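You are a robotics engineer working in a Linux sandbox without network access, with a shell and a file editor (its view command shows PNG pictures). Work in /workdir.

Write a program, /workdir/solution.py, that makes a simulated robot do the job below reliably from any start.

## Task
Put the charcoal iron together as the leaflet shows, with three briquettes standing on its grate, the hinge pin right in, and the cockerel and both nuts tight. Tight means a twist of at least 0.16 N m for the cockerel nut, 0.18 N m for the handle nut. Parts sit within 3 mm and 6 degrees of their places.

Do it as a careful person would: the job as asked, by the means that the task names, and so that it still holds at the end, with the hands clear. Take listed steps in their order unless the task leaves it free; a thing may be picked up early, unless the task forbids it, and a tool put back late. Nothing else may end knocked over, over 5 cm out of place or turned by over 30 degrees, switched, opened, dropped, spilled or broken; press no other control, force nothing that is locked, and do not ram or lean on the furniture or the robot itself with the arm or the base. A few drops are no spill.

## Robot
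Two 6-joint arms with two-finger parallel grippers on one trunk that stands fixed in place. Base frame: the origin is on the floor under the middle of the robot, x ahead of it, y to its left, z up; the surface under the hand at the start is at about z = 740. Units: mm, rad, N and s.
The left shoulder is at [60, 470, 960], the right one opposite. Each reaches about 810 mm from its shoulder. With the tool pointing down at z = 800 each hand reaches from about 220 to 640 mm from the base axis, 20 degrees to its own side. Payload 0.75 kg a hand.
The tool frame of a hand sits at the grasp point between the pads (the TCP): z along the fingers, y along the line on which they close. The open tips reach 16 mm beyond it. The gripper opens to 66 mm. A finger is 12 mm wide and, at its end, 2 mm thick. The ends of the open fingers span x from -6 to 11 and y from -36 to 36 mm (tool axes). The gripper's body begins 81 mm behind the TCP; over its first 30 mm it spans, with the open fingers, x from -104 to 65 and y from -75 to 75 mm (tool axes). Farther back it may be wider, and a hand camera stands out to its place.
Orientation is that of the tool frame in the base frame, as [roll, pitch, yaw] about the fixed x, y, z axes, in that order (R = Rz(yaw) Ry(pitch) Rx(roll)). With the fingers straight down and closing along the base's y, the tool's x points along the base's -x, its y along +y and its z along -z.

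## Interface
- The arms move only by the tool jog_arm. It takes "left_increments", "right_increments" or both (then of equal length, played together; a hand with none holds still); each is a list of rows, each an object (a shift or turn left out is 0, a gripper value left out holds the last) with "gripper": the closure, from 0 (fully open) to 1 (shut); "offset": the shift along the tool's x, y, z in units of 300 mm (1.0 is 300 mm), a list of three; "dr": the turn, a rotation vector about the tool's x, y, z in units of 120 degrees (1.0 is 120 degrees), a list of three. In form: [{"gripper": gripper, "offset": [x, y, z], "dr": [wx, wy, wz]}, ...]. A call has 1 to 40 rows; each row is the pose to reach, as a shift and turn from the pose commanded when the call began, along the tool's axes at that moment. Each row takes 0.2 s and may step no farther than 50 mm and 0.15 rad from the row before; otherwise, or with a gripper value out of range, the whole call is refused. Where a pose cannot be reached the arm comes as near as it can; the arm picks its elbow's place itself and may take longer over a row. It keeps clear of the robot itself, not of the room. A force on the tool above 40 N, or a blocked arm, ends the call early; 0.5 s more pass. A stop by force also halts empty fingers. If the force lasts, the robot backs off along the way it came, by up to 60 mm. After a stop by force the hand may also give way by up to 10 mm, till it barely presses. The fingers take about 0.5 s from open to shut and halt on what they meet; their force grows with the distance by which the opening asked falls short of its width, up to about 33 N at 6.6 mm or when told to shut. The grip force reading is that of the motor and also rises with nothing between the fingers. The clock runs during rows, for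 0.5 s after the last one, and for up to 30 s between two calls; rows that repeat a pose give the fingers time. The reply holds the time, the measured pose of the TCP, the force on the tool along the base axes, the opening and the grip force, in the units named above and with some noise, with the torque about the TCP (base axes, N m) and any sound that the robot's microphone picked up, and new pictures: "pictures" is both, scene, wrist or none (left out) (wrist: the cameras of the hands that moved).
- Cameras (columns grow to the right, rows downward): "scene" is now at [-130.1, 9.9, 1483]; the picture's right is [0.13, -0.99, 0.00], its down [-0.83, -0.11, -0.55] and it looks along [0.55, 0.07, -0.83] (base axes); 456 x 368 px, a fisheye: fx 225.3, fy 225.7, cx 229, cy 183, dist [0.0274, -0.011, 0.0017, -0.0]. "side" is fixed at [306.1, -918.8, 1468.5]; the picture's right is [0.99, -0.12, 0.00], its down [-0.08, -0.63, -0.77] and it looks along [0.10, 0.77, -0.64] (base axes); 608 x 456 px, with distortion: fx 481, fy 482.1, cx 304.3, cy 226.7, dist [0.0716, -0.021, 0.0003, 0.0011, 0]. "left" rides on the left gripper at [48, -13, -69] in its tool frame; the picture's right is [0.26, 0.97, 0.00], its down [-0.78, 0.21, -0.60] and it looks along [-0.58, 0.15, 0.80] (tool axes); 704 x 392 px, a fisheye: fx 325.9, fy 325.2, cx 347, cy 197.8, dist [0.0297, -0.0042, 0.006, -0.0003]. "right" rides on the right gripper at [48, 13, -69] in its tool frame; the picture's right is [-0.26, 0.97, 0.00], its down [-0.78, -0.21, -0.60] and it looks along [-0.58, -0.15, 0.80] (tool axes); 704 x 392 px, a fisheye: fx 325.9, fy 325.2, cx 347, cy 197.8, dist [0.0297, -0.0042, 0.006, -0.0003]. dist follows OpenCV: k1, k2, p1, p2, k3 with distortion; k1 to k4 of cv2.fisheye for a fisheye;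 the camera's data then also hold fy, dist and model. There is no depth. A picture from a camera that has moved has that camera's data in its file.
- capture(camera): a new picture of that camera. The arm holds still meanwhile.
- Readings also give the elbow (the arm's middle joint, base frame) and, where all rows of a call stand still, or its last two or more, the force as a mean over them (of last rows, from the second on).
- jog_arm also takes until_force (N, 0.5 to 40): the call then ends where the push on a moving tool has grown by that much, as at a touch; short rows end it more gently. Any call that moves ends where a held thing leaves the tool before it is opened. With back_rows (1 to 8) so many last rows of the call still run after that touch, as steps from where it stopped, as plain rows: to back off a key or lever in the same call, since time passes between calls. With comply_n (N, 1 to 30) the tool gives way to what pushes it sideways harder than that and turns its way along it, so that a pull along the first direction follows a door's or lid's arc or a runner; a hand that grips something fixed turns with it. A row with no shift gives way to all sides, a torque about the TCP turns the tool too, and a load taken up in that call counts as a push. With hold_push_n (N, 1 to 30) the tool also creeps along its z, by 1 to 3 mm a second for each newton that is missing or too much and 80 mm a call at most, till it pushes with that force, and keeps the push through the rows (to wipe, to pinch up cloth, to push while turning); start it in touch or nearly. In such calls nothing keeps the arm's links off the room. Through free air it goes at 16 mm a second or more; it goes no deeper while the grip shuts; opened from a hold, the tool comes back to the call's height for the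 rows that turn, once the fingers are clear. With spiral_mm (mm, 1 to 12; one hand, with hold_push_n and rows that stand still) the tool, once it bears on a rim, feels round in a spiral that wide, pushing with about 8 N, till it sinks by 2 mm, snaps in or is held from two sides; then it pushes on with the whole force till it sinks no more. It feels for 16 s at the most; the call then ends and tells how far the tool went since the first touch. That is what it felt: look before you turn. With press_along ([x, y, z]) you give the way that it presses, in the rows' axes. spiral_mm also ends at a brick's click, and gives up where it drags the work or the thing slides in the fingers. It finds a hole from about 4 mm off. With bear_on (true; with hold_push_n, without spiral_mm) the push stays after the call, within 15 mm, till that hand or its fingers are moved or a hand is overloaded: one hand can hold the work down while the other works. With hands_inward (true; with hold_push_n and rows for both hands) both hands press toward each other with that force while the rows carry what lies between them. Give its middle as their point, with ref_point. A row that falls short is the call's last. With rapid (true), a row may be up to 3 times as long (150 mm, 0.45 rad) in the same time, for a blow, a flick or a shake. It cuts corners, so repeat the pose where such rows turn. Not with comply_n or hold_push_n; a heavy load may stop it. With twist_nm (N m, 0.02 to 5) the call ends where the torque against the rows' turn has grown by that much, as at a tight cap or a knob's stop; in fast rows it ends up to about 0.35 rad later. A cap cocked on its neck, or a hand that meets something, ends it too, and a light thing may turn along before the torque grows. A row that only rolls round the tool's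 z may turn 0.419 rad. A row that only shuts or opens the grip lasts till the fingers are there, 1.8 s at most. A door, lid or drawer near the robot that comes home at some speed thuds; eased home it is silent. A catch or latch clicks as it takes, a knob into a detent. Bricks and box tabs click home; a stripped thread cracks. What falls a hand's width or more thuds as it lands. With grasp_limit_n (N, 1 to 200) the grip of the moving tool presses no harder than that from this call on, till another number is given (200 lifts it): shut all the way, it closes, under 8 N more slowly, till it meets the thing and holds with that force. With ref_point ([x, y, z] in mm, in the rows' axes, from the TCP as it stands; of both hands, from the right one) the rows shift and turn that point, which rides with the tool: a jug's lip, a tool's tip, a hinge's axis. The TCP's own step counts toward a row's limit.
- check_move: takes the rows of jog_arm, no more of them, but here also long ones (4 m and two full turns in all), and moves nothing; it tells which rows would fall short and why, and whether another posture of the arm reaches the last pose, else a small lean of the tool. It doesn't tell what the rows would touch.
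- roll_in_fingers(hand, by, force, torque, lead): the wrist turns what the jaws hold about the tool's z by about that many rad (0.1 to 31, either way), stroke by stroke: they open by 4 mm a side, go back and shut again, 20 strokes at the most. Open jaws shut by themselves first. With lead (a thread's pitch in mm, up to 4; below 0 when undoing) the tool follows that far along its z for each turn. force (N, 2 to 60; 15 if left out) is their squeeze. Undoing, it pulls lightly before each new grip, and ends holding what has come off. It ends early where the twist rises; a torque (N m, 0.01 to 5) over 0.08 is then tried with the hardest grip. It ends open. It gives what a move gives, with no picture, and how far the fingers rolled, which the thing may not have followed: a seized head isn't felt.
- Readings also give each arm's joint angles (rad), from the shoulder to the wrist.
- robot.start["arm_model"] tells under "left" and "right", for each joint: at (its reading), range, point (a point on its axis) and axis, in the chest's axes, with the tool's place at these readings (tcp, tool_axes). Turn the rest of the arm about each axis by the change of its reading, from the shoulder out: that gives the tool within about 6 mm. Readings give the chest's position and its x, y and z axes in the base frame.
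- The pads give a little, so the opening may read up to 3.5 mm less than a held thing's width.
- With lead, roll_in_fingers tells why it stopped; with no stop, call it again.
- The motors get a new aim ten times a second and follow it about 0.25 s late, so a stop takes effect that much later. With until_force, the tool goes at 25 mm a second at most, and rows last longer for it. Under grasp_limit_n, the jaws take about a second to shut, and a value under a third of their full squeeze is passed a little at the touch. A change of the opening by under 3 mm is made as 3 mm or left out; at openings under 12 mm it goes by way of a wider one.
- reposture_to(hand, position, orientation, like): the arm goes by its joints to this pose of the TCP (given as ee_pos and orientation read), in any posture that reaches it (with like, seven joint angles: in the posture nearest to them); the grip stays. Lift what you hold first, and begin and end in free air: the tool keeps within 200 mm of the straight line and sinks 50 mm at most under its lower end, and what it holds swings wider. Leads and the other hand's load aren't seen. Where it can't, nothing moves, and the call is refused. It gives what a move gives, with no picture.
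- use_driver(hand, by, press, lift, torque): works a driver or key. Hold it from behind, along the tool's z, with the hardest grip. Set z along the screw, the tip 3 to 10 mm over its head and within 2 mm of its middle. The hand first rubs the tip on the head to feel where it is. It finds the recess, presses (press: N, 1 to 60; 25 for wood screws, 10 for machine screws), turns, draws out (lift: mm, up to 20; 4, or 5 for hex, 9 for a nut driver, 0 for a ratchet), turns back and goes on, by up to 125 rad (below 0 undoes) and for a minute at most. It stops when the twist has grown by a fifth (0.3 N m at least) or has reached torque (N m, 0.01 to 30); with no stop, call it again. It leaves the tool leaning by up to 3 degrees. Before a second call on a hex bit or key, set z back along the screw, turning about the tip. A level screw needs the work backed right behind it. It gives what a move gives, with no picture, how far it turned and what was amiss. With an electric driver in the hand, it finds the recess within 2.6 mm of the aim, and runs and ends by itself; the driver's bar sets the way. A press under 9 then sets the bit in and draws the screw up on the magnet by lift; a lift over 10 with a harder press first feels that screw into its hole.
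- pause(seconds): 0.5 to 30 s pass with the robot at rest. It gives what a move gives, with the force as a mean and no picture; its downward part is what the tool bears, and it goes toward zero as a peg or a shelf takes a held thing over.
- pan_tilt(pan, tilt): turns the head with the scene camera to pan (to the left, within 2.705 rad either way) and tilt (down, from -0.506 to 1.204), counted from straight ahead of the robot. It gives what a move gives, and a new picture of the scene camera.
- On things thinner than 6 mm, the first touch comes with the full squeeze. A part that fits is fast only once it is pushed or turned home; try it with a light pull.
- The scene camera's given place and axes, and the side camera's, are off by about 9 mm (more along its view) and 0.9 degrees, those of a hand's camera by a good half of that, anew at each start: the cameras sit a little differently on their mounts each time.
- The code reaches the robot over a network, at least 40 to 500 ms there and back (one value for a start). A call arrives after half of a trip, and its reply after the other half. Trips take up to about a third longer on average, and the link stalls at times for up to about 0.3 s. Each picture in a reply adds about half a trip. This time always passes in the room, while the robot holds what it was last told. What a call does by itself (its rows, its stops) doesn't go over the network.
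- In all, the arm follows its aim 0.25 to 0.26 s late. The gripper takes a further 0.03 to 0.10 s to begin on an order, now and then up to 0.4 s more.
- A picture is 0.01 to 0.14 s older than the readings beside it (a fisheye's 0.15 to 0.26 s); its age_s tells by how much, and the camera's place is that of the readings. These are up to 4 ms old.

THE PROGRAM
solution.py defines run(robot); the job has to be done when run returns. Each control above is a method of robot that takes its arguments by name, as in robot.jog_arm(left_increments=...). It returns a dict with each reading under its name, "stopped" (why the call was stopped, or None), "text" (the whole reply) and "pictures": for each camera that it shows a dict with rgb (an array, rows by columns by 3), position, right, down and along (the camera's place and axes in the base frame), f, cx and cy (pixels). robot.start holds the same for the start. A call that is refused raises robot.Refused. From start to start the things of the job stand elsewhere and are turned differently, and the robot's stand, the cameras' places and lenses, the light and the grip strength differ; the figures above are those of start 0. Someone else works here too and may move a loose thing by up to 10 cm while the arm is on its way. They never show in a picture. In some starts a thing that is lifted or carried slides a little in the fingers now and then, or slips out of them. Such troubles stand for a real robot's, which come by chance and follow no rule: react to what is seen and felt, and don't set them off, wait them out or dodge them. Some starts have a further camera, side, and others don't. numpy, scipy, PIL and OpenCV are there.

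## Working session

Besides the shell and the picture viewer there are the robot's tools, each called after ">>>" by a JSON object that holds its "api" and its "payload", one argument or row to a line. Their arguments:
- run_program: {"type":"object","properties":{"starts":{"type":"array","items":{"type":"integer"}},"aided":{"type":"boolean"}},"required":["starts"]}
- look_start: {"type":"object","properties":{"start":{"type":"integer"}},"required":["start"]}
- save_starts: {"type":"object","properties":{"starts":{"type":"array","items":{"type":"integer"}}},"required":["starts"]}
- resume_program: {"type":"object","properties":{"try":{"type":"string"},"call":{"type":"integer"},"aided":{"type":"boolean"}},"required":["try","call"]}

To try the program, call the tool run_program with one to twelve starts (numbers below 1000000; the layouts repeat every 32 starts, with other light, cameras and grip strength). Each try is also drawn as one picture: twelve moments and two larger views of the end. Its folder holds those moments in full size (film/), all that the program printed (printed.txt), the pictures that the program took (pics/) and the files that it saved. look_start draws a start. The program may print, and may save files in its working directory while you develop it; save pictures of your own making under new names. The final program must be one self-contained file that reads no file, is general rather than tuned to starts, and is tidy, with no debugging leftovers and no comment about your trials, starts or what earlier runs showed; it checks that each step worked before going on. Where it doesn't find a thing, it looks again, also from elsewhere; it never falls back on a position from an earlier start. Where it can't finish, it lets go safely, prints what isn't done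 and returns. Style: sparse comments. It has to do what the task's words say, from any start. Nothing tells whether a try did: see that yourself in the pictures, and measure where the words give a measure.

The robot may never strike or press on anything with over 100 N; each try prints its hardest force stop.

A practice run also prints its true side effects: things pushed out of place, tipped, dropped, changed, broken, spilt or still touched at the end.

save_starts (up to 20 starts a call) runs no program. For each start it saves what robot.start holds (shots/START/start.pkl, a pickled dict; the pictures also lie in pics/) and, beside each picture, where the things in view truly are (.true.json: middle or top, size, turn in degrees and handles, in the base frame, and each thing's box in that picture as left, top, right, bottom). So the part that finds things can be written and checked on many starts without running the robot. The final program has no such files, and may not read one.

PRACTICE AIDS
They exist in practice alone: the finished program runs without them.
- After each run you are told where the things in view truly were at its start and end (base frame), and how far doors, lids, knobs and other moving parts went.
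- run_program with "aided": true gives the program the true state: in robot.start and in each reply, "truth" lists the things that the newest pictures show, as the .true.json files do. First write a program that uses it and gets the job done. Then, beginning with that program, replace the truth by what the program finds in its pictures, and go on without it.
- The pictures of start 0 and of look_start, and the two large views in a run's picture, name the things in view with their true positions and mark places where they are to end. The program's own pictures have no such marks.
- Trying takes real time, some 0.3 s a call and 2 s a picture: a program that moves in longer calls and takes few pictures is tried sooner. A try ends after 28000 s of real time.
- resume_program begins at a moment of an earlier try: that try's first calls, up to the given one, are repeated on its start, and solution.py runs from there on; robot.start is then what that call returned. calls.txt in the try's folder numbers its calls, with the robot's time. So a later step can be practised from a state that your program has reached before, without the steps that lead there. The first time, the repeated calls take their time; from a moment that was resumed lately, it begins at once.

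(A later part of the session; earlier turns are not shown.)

>>> {"api": "run_program", "payload": {
  "starts": [1,2,4,5,6,8,9,12,15,18,23,27]
}}

```text
start 1: the program ran to its end; ended at 81 s after 24 calls; force stops 0; side effects: none; picture: runs/012_start1/film.png
truly, at the start (base frame, mm): charcoal iron body middle [499.0, 74.0, 787.0], turned 87.0 degrees; air shutter middle [546.0, -100.0, 746.0], turned -170.0 degrees; fire grate middle [478.0, 315.0, 768.0], turned -79.0 degrees; charcoal briquette middle [708.0, 392.0, 762.0], turned 78.0 degrees; charcoal briquette middle [611.0, 335.0, 762.0], turned -27.0 degrees; charcoal briquette middle [629.0, 267.0, 762.0], turned -24.0 degrees; iron lid middle [337.0, 234.0, 792.0], turned -89.0 degrees; hinge pin middle [445.0, -376.0, 756.0], turned -88.0 degrees; heat shield middle [563.0, -293.0, 759.0], turned -101.0 degrees; wooden handle middle [337.0, -48.0, 752.0], turned -140.0 degrees; short sleeve middle [488.0, -102.0, 750.0], turned 144.0 degrees; long sleeve middle [281.0, -149.0, 759.0], turned 130.0 degrees; short sleeve middle [287.0, -404.0, 750.0], turned 143.0 degrees; long sleeve middle [379.0, -246.0, 767.0], turned -101.0 degrees; cockerel nut middle [289.0, -256.0, 749.0], turned 35.0 degrees; handle nut middle [407.0, -484.0, 747.0], turned 113.0 degrees
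truly, at the end (base frame, mm): charcoal iron body middle [499.0, 74.0, 787.0], turned 87.0 degrees; air shutter middle [546.0, -100.0, 746.0], turned -170.0 degrees; fire grate middle [478.0, 315.0, 768.0], turned -79.0 degrees; charcoal briquette middle [708.0, 392.0, 762.0], turned 78.0 degrees; charcoal briquette middle [611.0, 335.0, 762.0], turned -27.0 degrees; charcoal briquette middle [629.0, 267.0, 762.0], turned -24.0 degrees; iron lid middle [337.0, 234.0, 792.0], turned -89.0 degrees; hinge pin middle [445.0, -376.0, 756.0], turned -88.0 degrees; heat shield middle [563.0, -293.0, 759.0], turned -101.0 degrees; wooden handle middle [337.0, -48.0, 752.0], turned -140.0 degrees; short sleeve middle [488.0, -102.0, 750.0], turned 144.0 degrees; long sleeve middle [281.0, -149.0, 759.0], turned 130.0 degrees; short sleeve middle [287.0, -404.0, 750.0], turned 143.0 degrees; long sleeve middle [379.0, -246.0, 767.0], turned -101.0 degrees; cockerel nut middle [289.0, -256.0, 749.0], turned 35.0 degrees; handle nut middle [407.0, -484.0, 747.0], turned 113.0 degrees
144

start 2: the program ran to its end; ended at 84 s after 24 calls; force stops 0; side effects: none; picture: runs/012_start2/film.png
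truly, at the start (base frame, mm): charcoal iron body middle [581.0, 37.0, 787.0], turned -94.0 degrees; air shutter middle [636.0, -179.0, 746.0], turned -141.0 degrees; fire grate middle [516.0, 346.0, 768.0], turned -91.0 degrees; charcoal briquette middle [616.0, 406.0, 762.0], turned 49.0 degrees; charcoal briquette middle [704.0, 298.0, 762.0], turned 111.0 degrees; charcoal briquette middle [634.0, 246.0, 762.0], turned -69.0 degrees; iron lid middle [337.0, 276.0, 792.0], turned -86.0 degrees; hinge pin middle [431.0, -370.0, 756.0], turned -90.0 degrees; heat shield middle [532.0, -285.0, 759.0], turned -90.0 degrees; wooden handle middle [380.0, -42.0, 752.0], turned 166.0 degrees; short sleeve middle [360.0, -133.0, 750.0], turned -131.0 degrees; long sleeve middle [487.0, 10.0, 759.0], turned -136.0 degrees; short sleeve middle [469.0, -316.0, 758.0], turned -159.0 degrees; long sleeve middle [628.0, -375.0, 759.0], turned 137.0 degrees; cockerel nut middle [282.0, -377.0, 749.0], turned -43.0 degrees; handle nut middle [537.0, -403.0, 747.0], turned -168.0 degrees
truly, at the end (base frame, mm): charcoal iron body middle [581.0, 37.0, 787.0], turned -94.0 degrees; air shutter middle [636.0, -179.0, 746.0], turned -141.0 degrees; fire grate middle [516.0, 346.0, 768.0], turned -91.0 degrees; charcoal briquette middle [616.0, 406.0, 762.0], turned 49.0 degrees; charcoal briquette middle [704.0, 298.0, 762.0], turned 111.0 degrees; charcoal briquette middle [634.0, 246.0, 762.0], turned -69.0 degrees; iron lid middle [337.0, 276.0, 792.0], turned -86.0 degrees; hinge pin middle [431.0, -370.0, 756.0], turned -90.0 degrees; heat shield middle [532.0, -285.0, 759.0], turned -90.0 degrees; wooden handle middle [380.0, -42.0, 752.0], turned 166.0 degrees; short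 sleeve middle [360.0, -133.0, 750.0], turned -131.0 degrees; long sleeve middle [487.0, 10.0, 759.0], turned -136.0 degrees; short sleeve middle [469.0, -316.0, 758.0], turned -159.0 degrees; long sleeve middle [628.0, -375.0, 759.0], turned 137.0 degrees; cockerel nut middle [282.0, -377.0, 749.0], turned -43.0 degrees; handle nut middle [537.0, -403.0, 747.0], turned -168.0 degrees
144

start 4: the program ran to its end; ended at 83 s after 24 calls; force stops 0; side effects: none; picture: runs/012_start4/film.png
truly, at the start (base frame, mm): charcoal iron body middle [534.0, -17.0, 787.0], turned -96.0 degrees; air shutter middle [644.0, -148.0, 746.0], turned 7.0 degrees; fire grate middle [491.0, 240.0, 768.0], turned -79.0 degrees; charcoal briquette middle [696.0, 431.0, 762.0], turned -39.0 degrees; charcoal briquette middle [680.0, 247.0, 762.0], turned -165.0 degrees; charcoal briquette middle [602.0, 148.0, 762.0], turned 131.0 degrees; iron lid middle [318.0, 256.0, 792.0], turned -87.0 degrees; hinge pin middle [431.0, -370.0, 756.0], turned -90.0 degrees; heat shield middle [557.0, -322.0, 759.0], turned -86.0 degrees; wooden handle middle [370.0, 49.0, 752.0], turned -153.0 degrees; short sleeve middle [430.0, -40.0, 750.0], turned 123.0 degrees; long sleeve middle [403.0, -413.0, 767.0], turned -160.0 degrees; short sleeve middle [454.0, -448.0, 750.0], turned 7.0 degrees; long sleeve middle [353.0, -500.0, 759.0], turned 29.0 degrees; cockerel nut middle [350.0, -242.0, 757.0], turned -70.0 degrees; handle nut middle [447.0, -504.0, 747.0], turned -77.0 degrees
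truly, at the end (base frame, mm): charcoal iron body middle [534.0, -17.0, 787.0], turned -96.0 degrees; air shutter middle [644.0, -148.0, 746.0], turned 7.0 degrees; fire grate middle [491.0, 240.0, 768.0], turned -79.0 degrees; charcoal briquette middle [696.0, 431.0, 762.0], turned -39.0 degrees; charcoal briquette middle [680.0, 247.0, 762.0], turned -165.0 degrees; charcoal briquette middle [602.0, 148.0, 762.0], turned 131.0 degrees; iron lid middle [318.0, 256.0, 792.0], turned -87.0 degrees; hinge pin middle [431.0, -370.0, 756.0], turned -90.0 degrees; heat shield middle [557.0, -322.0, 759.0], turned -86.0 degrees; wooden handle middle [370.0, 49.0, 752.0], turned -153.0 degrees; short sleeve middle [430.0, -40.0, 750.0], turned 123.0 degrees; long sleeve middle [403.0, -413.0, 767.0], turned -160.0 degrees; short sleeve middle [454.0, -448.0, 750.0], turned 7.0 degrees; long sleeve middle [353.0, -500.0, 759.0], turned 29.0 degrees; cockerel nut middle [350.0, -242.0, 757.0], turned -70.0 degrees; handle nut middle [447.0, -504.0, 747.0], turned -77.0 degrees
148

start 5: the program ran to its end; ended at 79 s after 24 calls; force stops 0; side effects: none; picture: runs/012_start5/film.png
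truly, at the start (base frame, mm): charcoal iron body middle [527.0, 16.0, 787.0], turned -166.0 degrees; air shutter middle [287.0, -104.0, 746.0], turned 33.0 degrees; fire grate middle [473.0, 260.0, 768.0], turned -113.0 degrees; charcoal briquette middle [694.0, 492.0, 762.0], turned -138.0 degrees; charcoal briquette middle [710.0, 332.0, 762.0], turned 82.0 degrees; charcoal briquette middle [649.0, 216.0, 762.0], turned 92.0 degrees; iron lid middle [310.0, 339.0, 792.0], turned -90.0 degrees; hinge pin middle [431.0, -320.0, 756.0], turned -90.0 degrees; heat shield middle [585.0, -223.0, 759.0], turned -122.0 degrees; wooden handle middle [329.0, 69.0, 752.0], turned -69.0 degrees; short sleeve middle [445.0, -424.0, 750.0], turned 128.0 degrees; long sleeve middle [510.0, -97.0, 759.0], turned -96.0 degrees; short sleeve middle [266.0, -262.0, 750.0], turned -10.0 degrees; long sleeve middle [408.0, -411.0, 759.0], turned 56.0 degrees; cockerel nut middle [392.0, -134.0, 752.0], turned -23.0 degrees; handle nut middle [608.0, -347.0, 747.0], turned -132.0 degrees
truly, at the end (base frame, mm): charcoal iron body middle [527.0, 16.0, 787.0], turned -166.0 degrees; air shutter middle [287.0, -104.0, 746.0], turned 33.0 degrees; fire grate middle [473.0, 260.0, 768.0], turned -113.0 degrees; charcoal briquette middle [694.0, 492.0, 762.0], turned -138.0 degrees; charcoal briquette middle [710.0, 332.0, 762.0], turned 82.0 degrees; charcoal briquette middle [649.0, 216.0, 762.0], turned 92.0 degrees; iron lid middle [310.0, 339.0, 792.0], turned -90.0 degrees; hinge pin middle [431.0, -320.0, 756.0], turned -90.0 degrees; heat shield middle [585.0, -223.0, 759.0], turned -122.0 degrees; wooden handle middle [329.0, 69.0, 752.0], turned -69.0 degrees; short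 sleeve middle [445.0, -424.0, 750.0], turned 128.0 degrees; long sleeve middle [510.0, -97.0, 759.0], turned -96.0 degrees; short sleeve middle [266.0, -262.0, 750.0], turned -10.0 degrees; long sleeve middle [408.0, -411.0, 759.0], turned 56.0 degrees; cockerel nut middle [392.0, -134.0, 752.0], turned -23.0 degrees; handle nut middle [608.0, -347.0, 747.0], turned -132.0 degrees
142

start 6: the program ran to its end; ended at 82 s after 24 calls; force stops 0; side effects: none; picture: runs/012_start6/film.png
truly, at the start (base frame, mm): charcoal iron body middle [539.0, 22.0, 787.0], turned -136.0 degrees; air shutter middle [466.0, -464.0, 746.0], turned -46.0 degrees; fire grate middle [536.0, 349.0, 768.0], turned -78.0 degrees; charcoal briquette middle [723.0, 388.0, 762.0], turned 15.0 degrees; charcoal briquette middle [691.0, 259.0, 762.0], turned -97.0 degrees; charcoal briquette middle [584.0, 216.0, 762.0], turned 47.0 degrees; iron lid middle [388.0, 314.0, 792.0], turned -94.0 degrees; hinge pin middle [481.0, -320.0, 756.0], turned -90.0 degrees; heat shield middle [653.0, -241.0, 759.0], turned -91.0 degrees; wooden handle middle [355.0, 83.0, 752.0], turned -112.0 degrees; short sleeve middle [579.0, -164.0, 750.0], turned -154.0 degrees; long sleeve middle [356.0, -116.0, 759.0], turned -25.0 degrees; short sleeve middle [579.0, -240.0, 750.0], turned 153.0 degrees; long sleeve middle [786.0, -346.0, 759.0], turned 141.0 degrees; cockerel nut middle [433.0, -199.0, 757.0], turned 46.0 degrees; handle nut middle [627.0, -479.0, 747.0], turned 13.0 degrees
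truly, at the end (base frame, mm): charcoal iron body middle [539.0, 22.0, 787.0], turned -136.0 degrees; air shutter middle [466.0, -464.0, 746.0], turned -46.0 degrees; fire grate middle [536.0, 349.0, 768.0], turned -78.0 degrees; charcoal briquette middle [723.0, 388.0, 762.0], turned 15.0 degrees; charcoal briquette middle [691.0, 259.0, 762.0], turned -97.0 degrees; charcoal briquette middle [584.0, 216.0, 762.0], turned 47.0 degrees; iron lid middle [388.0, 314.0, 792.0], turned -94.0 degrees; hinge pin middle [481.0, -320.0, 756.0], turned -90.0 degrees; heat shield middle [653.0, -241.0, 759.0], turned -91.0 degrees; wooden handle middle [355.0, 83.0, 752.0], turned -112.0 degrees; short sleeve middle [579.0, -164.0, 750.0], turned -154.0 degrees; long sleeve middle [356.0, -116.0, 759.0], turned -25.0 degrees; short sleeve middle [579.0, -240.0, 750.0], turned 153.0 degrees; long sleeve middle [786.0, -346.0, 759.0], turned 141.0 degrees; cockerel nut middle [433.0, -199.0, 757.0], turned 46.0 degrees; handle nut middle [627.0, -479.0, 747.0], turned 13.0 degrees
130

start 8: the program ran to its end; ended at 82 s after 24 calls; force stops 0; side effects: none; picture: runs/012_start8/film.png
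truly, at the start (base frame, mm): charcoal iron body middle [390.0, 232.0, 787.0], turned -172.0 degrees; air shutter middle [441.0, 6.0, 746.0], turned -108.0 degrees; fire grate middle [488.0, 420.0, 768.0], turned -85.0 degrees; charcoal briquette middle [736.0, 471.0, 762.0], turned 67.0 degrees; charcoal briquette middle [610.0, 368.0, 762.0], turned 92.0 degrees; charcoal briquette middle [584.0, 171.0, 762.0], turned -69.0 degrees; iron lid middle [352.0, 467.0, 792.0], turned 90.0 degrees; hinge pin middle [441.0, -303.0, 756.0], turned -93.0 degrees; heat shield middle [565.0, -160.0, 759.0], turned -85.0 degrees; wooden handle middle [322.0, -3.0, 752.0], turned 95.0 degrees; short sleeve middle [484.0, -67.0, 750.0], turned 33.0 degrees; long sleeve middle [519.0, -14.0, 759.0], turned 86.0 degrees; short sleeve middle [504.0, -201.0, 747.0], turned -87.0 degrees; long sleeve middle [447.0, -237.0, 767.0], turned -87.0 degrees; cockerel nut middle [311.0, -365.0, 753.0], turned -50.0 degrees; handle nut middle [490.0, -411.0, 747.0], turned -161.0 degrees
truly, at the end (base frame, mm): charcoal iron body middle [390.0, 232.0, 787.0], turned -172.0 degrees; air shutter middle [441.0, 6.0, 746.0], turned -108.0 degrees; fire grate middle [488.0, 420.0, 768.0], turned -85.0 degrees; charcoal briquette middle [736.0, 471.0, 762.0], turned 67.0 degrees; charcoal briquette middle [610.0, 368.0, 762.0], turned 92.0 degrees; charcoal briquette middle [584.0, 171.0, 762.0], turned -69.0 degrees; iron lid middle [352.0, 467.0, 792.0], turned 90.0 degrees; hinge pin middle [441.0, -303.0, 756.0], turned -93.0 degrees; heat shield middle [565.0, -160.0, 759.0], turned -85.0 degrees; wooden handle middle [322.0, -3.0, 752.0], turned 95.0 degrees; short sleeve middle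 [484.0, -67.0, 750.0], turned 33.0 degrees; long sleeve middle [519.0, -14.0, 759.0], turned 86.0 degrees; short sleeve middle [504.0, -201.0, 747.0], turned -87.0 degrees; long sleeve middle [447.0, -237.0, 767.0], turned -87.0 degrees; cockerel nut middle [311.0, -365.0, 753.0], turned -50.0 degrees; handle nut middle [490.0, -411.0, 747.0], turned -161.0 degrees
151

start 9: the program ran to its end; ended at 78 s after 24 calls; force stops 0; side effects: none; picture: runs/012_start9/film.png
truly, at the start (base frame, mm): charcoal iron body middle [566.0, 26.0, 787.0], turned -89.0 degrees; air shutter middle [593.0, -155.0, 746.0], turned 103.0 degrees; fire grate middle [455.0, 353.0, 768.0], turned 77.0 degrees; charcoal briquette middle [637.0, 401.0, 762.0], turned 79.0 degrees; charcoal briquette middle [489.0, 201.0, 762.0], turned 81.0 degrees; charcoal briquette middle [684.0, 269.0, 762.0], turned -155.0 degrees; iron lid middle [303.0, 261.0, 792.0], turned -93.0 degrees; hinge pin middle [448.0, -352.0, 756.0], turned -83.0 degrees; heat shield middle [560.0, -290.0, 759.0], turned -90.0 degrees; wooden handle middle [376.0, -2.0, 752.0], turned 156.0 degrees; short sleeve middle [541.0, -397.0, 750.0], turned 24.0 degrees; long sleeve middle [335.0, -116.0, 759.0], turned 116.0 degrees; short sleeve middle [341.0, -70.0, 750.0], turned -5.0 degrees; long sleeve middle [430.0, -125.0, 759.0], turned 61.0 degrees; cockerel nut middle [366.0, -534.0, 749.0], turned -88.0 degrees; handle nut middle [296.0, -475.0, 747.0], turned 0.0 degrees
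truly, at the end (base frame, mm): charcoal iron body middle [566.0, 26.0, 787.0], turned -89.0 degrees; air shutter middle [593.0, -155.0, 746.0], turned 103.0 degrees; fire grate middle [455.0, 353.0, 768.0], turned 77.0 degrees; charcoal briquette middle [637.0, 401.0, 762.0], turned 79.0 degrees; charcoal briquette middle [489.0, 201.0, 762.0], turned 81.0 degrees; charcoal briquette middle [684.0, 269.0, 762.0], turned -155.0 degrees; iron lid middle [303.0, 261.0, 792.0], turned -93.0 degrees; hinge pin middle [448.0, -352.0, 756.0], turned -83.0 degrees; heat shield middle [560.0, -290.0, 759.0], turned -90.0 degrees; wooden handle middle [376.0, -2.0, 752.0], turned 156.0 degrees; short sleeve middle [541.0, -397.0, 750.0], turned 24.0 degrees; long sleeve middle [335.0, -116.0, 759.0], turned 116.0 degrees; short sleeve middle [341.0, -70.0, 750.0], turned -5.0 degrees; long sleeve middle [430.0, -125.0, 759.0], turned 61.0 degrees; cockerel nut middle [366.0, -534.0, 749.0], turned -88.0 degrees; handle nut middle [296.0, -475.0, 747.0], turned 0.0 degrees
132

start 12: the program ran to its end; ended at 90 s after 24 calls; force stops 0; side effects: none; picture: runs/012_start12/film.png
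truly, at the start (base frame, mm): charcoal iron body middle [523.0, 26.0, 787.0], turned 62.0 degrees; air shutter middle [471.0, -469.0, 746.0], turned -91.0 degrees; fire grate middle [556.0, 311.0, 768.0], turned -82.0 degrees; charcoal briquette middle [730.0, 468.0, 762.0], turned -163.0 degrees; charcoal briquette middle [672.0, 374.0, 762.0], turned 100.0 degrees; charcoal briquette middle [663.0, 202.0, 762.0], turned -174.0 degrees; iron lid middle [381.0, 356.0, 792.0], turned -96.0 degrees; hinge pin middle [481.0, -370.0, 756.0], turned -90.0 degrees; heat shield middle [637.0, -243.0, 759.0], turned -70.0 degrees; wooden handle middle [322.0, 16.0, 752.0], turned -85.0 degrees; short sleeve middle [323.0, -332.0, 750.0], turned -128.0 degrees; long sleeve middle [362.0, -100.0, 759.0], turned 33.0 degrees; short sleeve middle [384.0, 24.0, 750.0], turned -23.0 degrees; long sleeve middle [322.0, -186.0, 759.0], turned 101.0 degrees; cockerel nut middle [354.0, -419.0, 752.0], turned 77.0 degrees; handle nut middle [551.0, -541.0, 747.0], turned 82.0 degrees
truly, at the end (base frame, mm): charcoal iron body middle [523.0, 26.0, 787.0], turned 62.0 degrees; air shutter middle [471.0, -469.0, 746.0], turned -91.0 degrees; fire grate middle [556.0, 311.0, 768.0], turned -82.0 degrees; charcoal briquette middle [730.0, 468.0, 762.0], turned -163.0 degrees; charcoal briquette middle [672.0, 374.0, 762.0], turned 100.0 degrees; charcoal briquette middle [663.0, 202.0, 762.0], turned -174.0 degrees; iron lid middle [381.0, 356.0, 792.0], turned -96.0 degrees; hinge pin middle [481.0, -370.0, 756.0], turned -90.0 degrees; heat shield middle [637.0, -243.0, 759.0], turned -70.0 degrees; wooden handle middle [322.0, 16.0, 752.0], turned -85.0 degrees; short sleeve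 middle [323.0, -332.0, 750.0], turned -128.0 degrees; long sleeve middle [362.0, -100.0, 759.0], turned 33.0 degrees; short sleeve middle [384.0, 24.0, 750.0], turned -23.0 degrees; long sleeve middle [322.0, -186.0, 759.0], turned 101.0 degrees; cockerel nut middle [354.0, -419.0, 752.0], turned 77.0 degrees; handle nut middle [551.0, -541.0, 747.0], turned 82.0 degrees
137

start 15: the program ran to its end; ended at 80 s after 24 calls; force stops 0; side effects: none; picture: runs/012_start15/film.png
truly, at the start (base frame, mm): charcoal iron body middle [482.0, 94.0, 787.0], turned 139.0 degrees; air shutter middle [248.0, -90.0, 746.0], turned -164.0 degrees; fire grate middle [489.0, 456.0, 768.0], turned -69.0 degrees; charcoal briquette middle [690.0, 468.0, 762.0], turned 96.0 degrees; charcoal briquette middle [703.0, 335.0, 762.0], turned -74.0 degrees; charcoal briquette middle [541.0, 300.0, 762.0], turned 92.0 degrees; iron lid middle [323.0, 407.0, 792.0], turned -93.0 degrees; hinge pin middle [436.0, -270.0, 756.0], turned -90.0 degrees; heat shield middle [580.0, -211.0, 759.0], turned -88.0 degrees; wooden handle middle [322.0, 48.0, 752.0], turned -89.0 degrees; short sleeve middle [515.0, -104.0, 750.0], turned -175.0 degrees; long sleeve middle [623.0, -315.0, 759.0], turned 55.0 degrees; short sleeve middle [404.0, -201.0, 758.0], turned -140.0 degrees; long sleeve middle [587.0, -76.0, 759.0], turned -130.0 degrees; cockerel nut middle [336.0, -391.0, 749.0], turned -133.0 degrees; handle nut middle [429.0, -371.0, 747.0], turned -19.0 degrees
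truly, at the end (base frame, mm): charcoal iron body middle [482.0, 94.0, 787.0], turned 139.0 degrees; air shutter middle [248.0, -90.0, 746.0], turned -164.0 degrees; fire grate middle [489.0, 456.0, 768.0], turned -69.0 degrees; charcoal briquette middle [690.0, 468.0, 762.0], turned 96.0 degrees; charcoal briquette middle [703.0, 335.0, 762.0], turned -74.0 degrees; charcoal briquette middle [541.0, 300.0, 762.0], turned 92.0 degrees; iron lid middle [323.0, 407.0, 792.0], turned -93.0 degrees; hinge pin middle [436.0, -270.0, 756.0], turned -90.0 degrees; heat shield middle [580.0, -211.0, 759.0], turned -88.0 degrees; wooden handle middle [322.0, 48.0, 752.0], turned -89.0 degrees; short sleeve middle [515.0, -104.0, 750.0], turned -175.0 degrees; long sleeve middle [623.0, -315.0, 759.0], turned 55.0 degrees; short sleeve middle [404.0, -201.0, 758.0], turned -140.0 degrees; long sleeve middle [587.0, -76.0, 759.0], turned -130.0 degrees; cockerel nut middle [336.0, -391.0, 749.0], turned -133.0 degrees; handle nut middle [429.0, -371.0, 747.0], turned -19.0 degrees
149

start 18: the program ran to its end; ended at 71 s after 26 calls; force stops 0; side effects: none; picture: runs/012_start18/film.png
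truly, at the start (base frame, mm): charcoal iron body middle [465.0, -89.0, 787.0], turned 143.0 degrees; air shutter middle [395.0, -275.0, 754.0], turned -74.0 degrees; fire grate middle [471.0, 208.0, 768.0], turned -90.0 degrees; charcoal briquette middle [590.0, 337.0, 762.0], turned 25.0 degrees; charcoal briquette middle [672.0, 141.0, 762.0], turned -62.0 degrees; charcoal briquette middle [623.0, 72.0, 762.0], turned 22.0 degrees; iron lid middle [342.0, 212.0, 792.0], turned -88.0 degrees; hinge pin middle [431.0, -470.0, 756.0], turned -90.0 degrees; heat shield middle [569.0, -364.0, 759.0], turned -102.0 degrees; wooden handle middle [292.0, -53.0, 752.0], turned 98.0 degrees; short sleeve middle [536.0, -240.0, 750.0], turned 153.0 degrees; long sleeve middle [266.0, -248.0, 759.0], turned -112.0 degrees; short sleeve middle [609.0, -250.0, 750.0], turned -23.0 degrees; long sleeve middle [281.0, -367.0, 759.0], turned -60.0 degrees; cockerel nut middle [389.0, -539.0, 753.0], turned 39.0 degrees; handle nut middle [459.0, -568.0, 747.0], turned 115.0 degrees
truly, at the end (base frame, mm): charcoal iron body middle [465.0, -89.0, 787.0], turned 143.0 degrees; air shutter middle [395.0, -275.0, 754.0], turned -74.0 degrees; fire grate middle [471.0, 208.0, 768.0], turned -90.0 degrees; charcoal briquette middle [590.0, 337.0, 762.0], turned 25.0 degrees; charcoal briquette middle [672.0, 141.0, 762.0], turned -62.0 degrees; charcoal briquette middle [623.0, 72.0, 762.0], turned 22.0 degrees; iron lid middle [342.0, 212.0, 792.0], turned -88.0 degrees; hinge pin middle [431.0, -470.0, 756.0], turned -90.0 degrees; heat shield middle [569.0, -364.0, 759.0], turned -102.0 degrees; wooden handle middle [292.0, -53.0, 752.0], turned 98.0 degrees; short sleeve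 middle [536.0, -240.0, 750.0], turned 153.0 degrees; long sleeve middle [266.0, -248.0, 759.0], turned -112.0 degrees; short sleeve middle [609.0, -250.0, 750.0], turned -23.0 degrees; long sleeve middle [281.0, -367.0, 759.0], turned -60.0 degrees; cockerel nut middle [389.0, -539.0, 753.0], turned 39.0 degrees; handle nut middle [459.0, -568.0, 747.0], turned 115.0 degrees
117

start 23: the program ran to its end; ended at 86 s after 24 calls; force stops 0; side effects: none; picture: runs/012_start23/film.png
truly, at the start (base frame, mm): charcoal iron body middle [534.0, -69.0, 787.0], turned 37.0 degrees; air shutter middle [355.0, -208.0, 751.0], turned -90.0 degrees; fire grate middle [502.0, 252.0, 768.0], turned -84.0 degrees; charcoal briquette middle [542.0, 409.0, 762.0], turned 162.0 degrees; charcoal briquette middle [501.0, 123.0, 762.0], turned 30.0 degrees; charcoal briquette middle [613.0, 148.0, 762.0], turned -89.0 degrees; iron lid middle [337.0, 273.0, 792.0], turned -99.0 degrees; hinge pin middle [431.0, -420.0, 756.0], turned -90.0 degrees; heat shield middle [569.0, -290.0, 759.0], turned -98.0 degrees; wooden handle middle [310.0, 10.0, 752.0], turned 47.0 degrees; short sleeve middle [298.0, -516.0, 750.0], turned -83.0 degrees; long sleeve middle [269.0, -273.0, 759.0], turned 45.0 degrees; short sleeve middle [344.0, -146.0, 750.0], turned -94.0 degrees; long sleeve middle [493.0, -322.0, 759.0], turned 137.0 degrees; cockerel nut middle [343.0, -565.0, 749.0], turned -99.0 degrees; handle nut middle [683.0, -411.0, 747.0], turned -23.0 degrees
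truly, at the end (base frame, mm): charcoal iron body middle [534.0, -69.0, 787.0], turned 37.0 degrees; air shutter middle [355.0, -208.0, 751.0], turned -90.0 degrees; fire grate middle [502.0, 252.0, 768.0], turned -84.0 degrees; charcoal briquette middle [542.0, 409.0, 762.0], turned 162.0 degrees; charcoal briquette middle [501.0, 123.0, 762.0], turned 30.0 degrees; charcoal briquette middle [613.0, 148.0, 762.0], turned -89.0 degrees; iron lid middle [337.0, 273.0, 792.0], turned -99.0 degrees; hinge pin middle [431.0, -420.0, 756.0], turned -90.0 degrees; heat shield middle [569.0, -290.0, 759.0], turned -98.0 degrees; wooden handle middle [310.0, 10.0, 752.0], turned 47.0 degrees; short sleeve middle [298.0, -516.0, 750.0], turned -83.0 degrees; long sleeve middle [269.0, -273.0, 759.0], turned 45.0 degrees; short sleeve middle [344.0, -146.0, 750.0], turned -94.0 degrees; long sleeve middle [493.0, -322.0, 759.0], turned 137.0 degrees; cockerel nut middle [343.0, -565.0, 749.0], turned -99.0 degrees; handle nut middle [683.0, -411.0, 747.0], turned -23.0 degrees
147

start 27: the program ran to its end; ended at 78 s after 24 calls; force stops 0; side effects: none; picture: runs/012_start27/film.png
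truly, at the start (base frame, mm): charcoal iron body middle [615.0, 78.0, 787.0], turned -90.0 degrees; air shutter middle [353.0, 75.0, 746.0], turned 121.0 degrees; fire grate middle [552.0, 362.0, 768.0], turned 98.0 degrees; charcoal briquette middle [595.0, 495.0, 762.0], turned -138.0 degrees; charcoal briquette middle [671.0, 430.0, 762.0], turned 157.0 degrees; charcoal briquette middle [649.0, 238.0, 762.0], turned 18.0 degrees; iron lid middle [390.0, 418.0, 792.0], turned -94.0 degrees; hinge pin middle [460.0, -273.0, 756.0], turned -86.0 degrees; heat shield middle [680.0, -149.0, 759.0], turned -121.0 degrees; wooden handle middle [456.0, 195.0, 752.0], turned -172.0 degrees; short sleeve middle [442.0, 6.0, 750.0], turned 115.0 degrees; long sleeve middle [302.0, -86.0, 747.0], turned -100.0 degrees; short sleeve middle [481.0, -98.0, 758.0], turned -21.0 degrees; long sleeve middle [544.0, -259.0, 759.0], turned -26.0 degrees; cockerel nut middle [351.0, -362.0, 752.0], turned 158.0 degrees; handle nut middle [556.0, -407.0, 747.0], turned 1.0 degrees
truly, at the end (base frame, mm): charcoal iron body middle [615.0, 78.0, 787.0], turned -90.0 degrees; air shutter middle [353.0, 75.0, 746.0], turned 121.0 degrees; fire grate middle [552.0, 362.0, 768.0], turned 98.0 degrees; charcoal briquette middle [595.0, 495.0, 762.0], turned -138.0 degrees; charcoal briquette middle [671.0, 430.0, 762.0], turned 157.0 degrees; charcoal briquette middle [649.0, 238.0, 762.0], turned 18.0 degrees; iron lid middle [390.0, 418.0, 792.0], turned -94.0 degrees; hinge pin middle [460.0, -273.0, 756.0], turned -86.0 degrees; heat shield middle [680.0, -149.0, 759.0], turned -121.0 degrees; wooden handle middle [456.0, 195.0, 752.0], turned -172.0 degrees; short sleeve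 middle [442.0, 6.0, 750.0], turned 115.0 degrees; long sleeve middle [302.0, -86.0, 747.0], turned -100.0 degrees; short sleeve middle [481.0, -98.0, 758.0], turned -21.0 degrees; long sleeve middle [544.0, -259.0, 759.0], turned -26.0 degrees; cockerel nut middle [351.0, -362.0, 752.0], turned 158.0 degrees; handle nut middle [556.0, -407.0, 747.0], turned 1.0 degrees
149
```

```bash
cat /tmp/ps.txt; ls /workdir/runs/012_start1/pics | tr '\n' ' '; grep -c . /workdir/runs/012_start1/calls.txt
```

```text
%CPU RSS COMMAND 
0.3 12988 /process_api --firecracker-init
0.0 5000 bash /dev/fd/3
0.0 4220 ps aux
0.0 3576 awk {print
0.0 3216 head -15
0.0 2480 bash /dev/fd/3
0.0 1096 line_io_tools/binary_backend --uid
0.0 0 [kthreadd] 
0.0 0 [pool_workqueue_release] 
0.0 0 [kworker/R-rcu_gp] 
0.0 0 [kworker/R-sync_wq] 
0.0 0 [kworker/R-kvfree_rcu_reclaim] 
0.0 0 [kworker/R-slub_flushwq] 
000_left.json 000_left.png 000_right.json 000_right.png 000_scene.json 000_scene.png 000_side.json 000_side.png 006_left.json 006_left.png 008_left.json 008_left.png 009_left.json 009_left.png 011_left.json 011_left.png 012_left.json 012_left.png 014_left.json 014_left.png 017_left.json 017_left.png 021_right.json 021_right.png 023_right.json 023_right.png 024_right.json 024_right.png 026_right.json 026_right.png 027_right.json 027_right.png 029_right.json 029_right.png 032_right.json 032_right.png 24
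```

```bash
cd /workdir; ls; ls src runs; wc -l src/*.py *.py
```

```text
boxfit.py
cam.py
dev.py
ex0.py
kin.pkl
kin.py
lib.py
models.py
ob.pkl
par.json
pics
plot.py
rec.py
runs
shots
show.py
solution.py
src
start0
t1.py
t2.py
t3.py
t4.py
t5.py
t6.py
t7.py
t8.py
truth0.pkl
v
x1.py
x2.py
runs:
002_start1
004_start1
005_start1
005_start3
006_start3
006_start8
007_start3
008_start7
009_start7
010_start11
010_start16
011_start0
011_start1
011_start2
011_start3
012_start1
012_start12
012_start15
012_start18
012_start2
012_start23
012_start27
012_start4
012_start5
012_start6
012_start8
012_start9

src:
a_geom.py
b_shape.py
c_parts.py
d_view.py
e_arm.py
f_world.py
g_kinds.py
    97 src/a_geom.py
   126 src/b_shape.py
   158 src/c_parts.py
   200 src/d_view.py
   141 src/e_arm.py
   283 src/f_world.py
    21 src/g_kinds.py
    25 boxfit.py
    18 cam.py
   103 dev.py
    68 ex0.py
    33 kin.py
    50 lib.py
    96 models.py
    25 plot.py
    15 rec.py
    14 show.py
   752 solution.py
    47 t1.py
    26 t2.py
    50 t3.py
    16 t4.py
    26 t5.py
     9 t6.py
    17 t7.py
    27 t8.py
    47 x1.py
    15 x2.py
  2505 total
```

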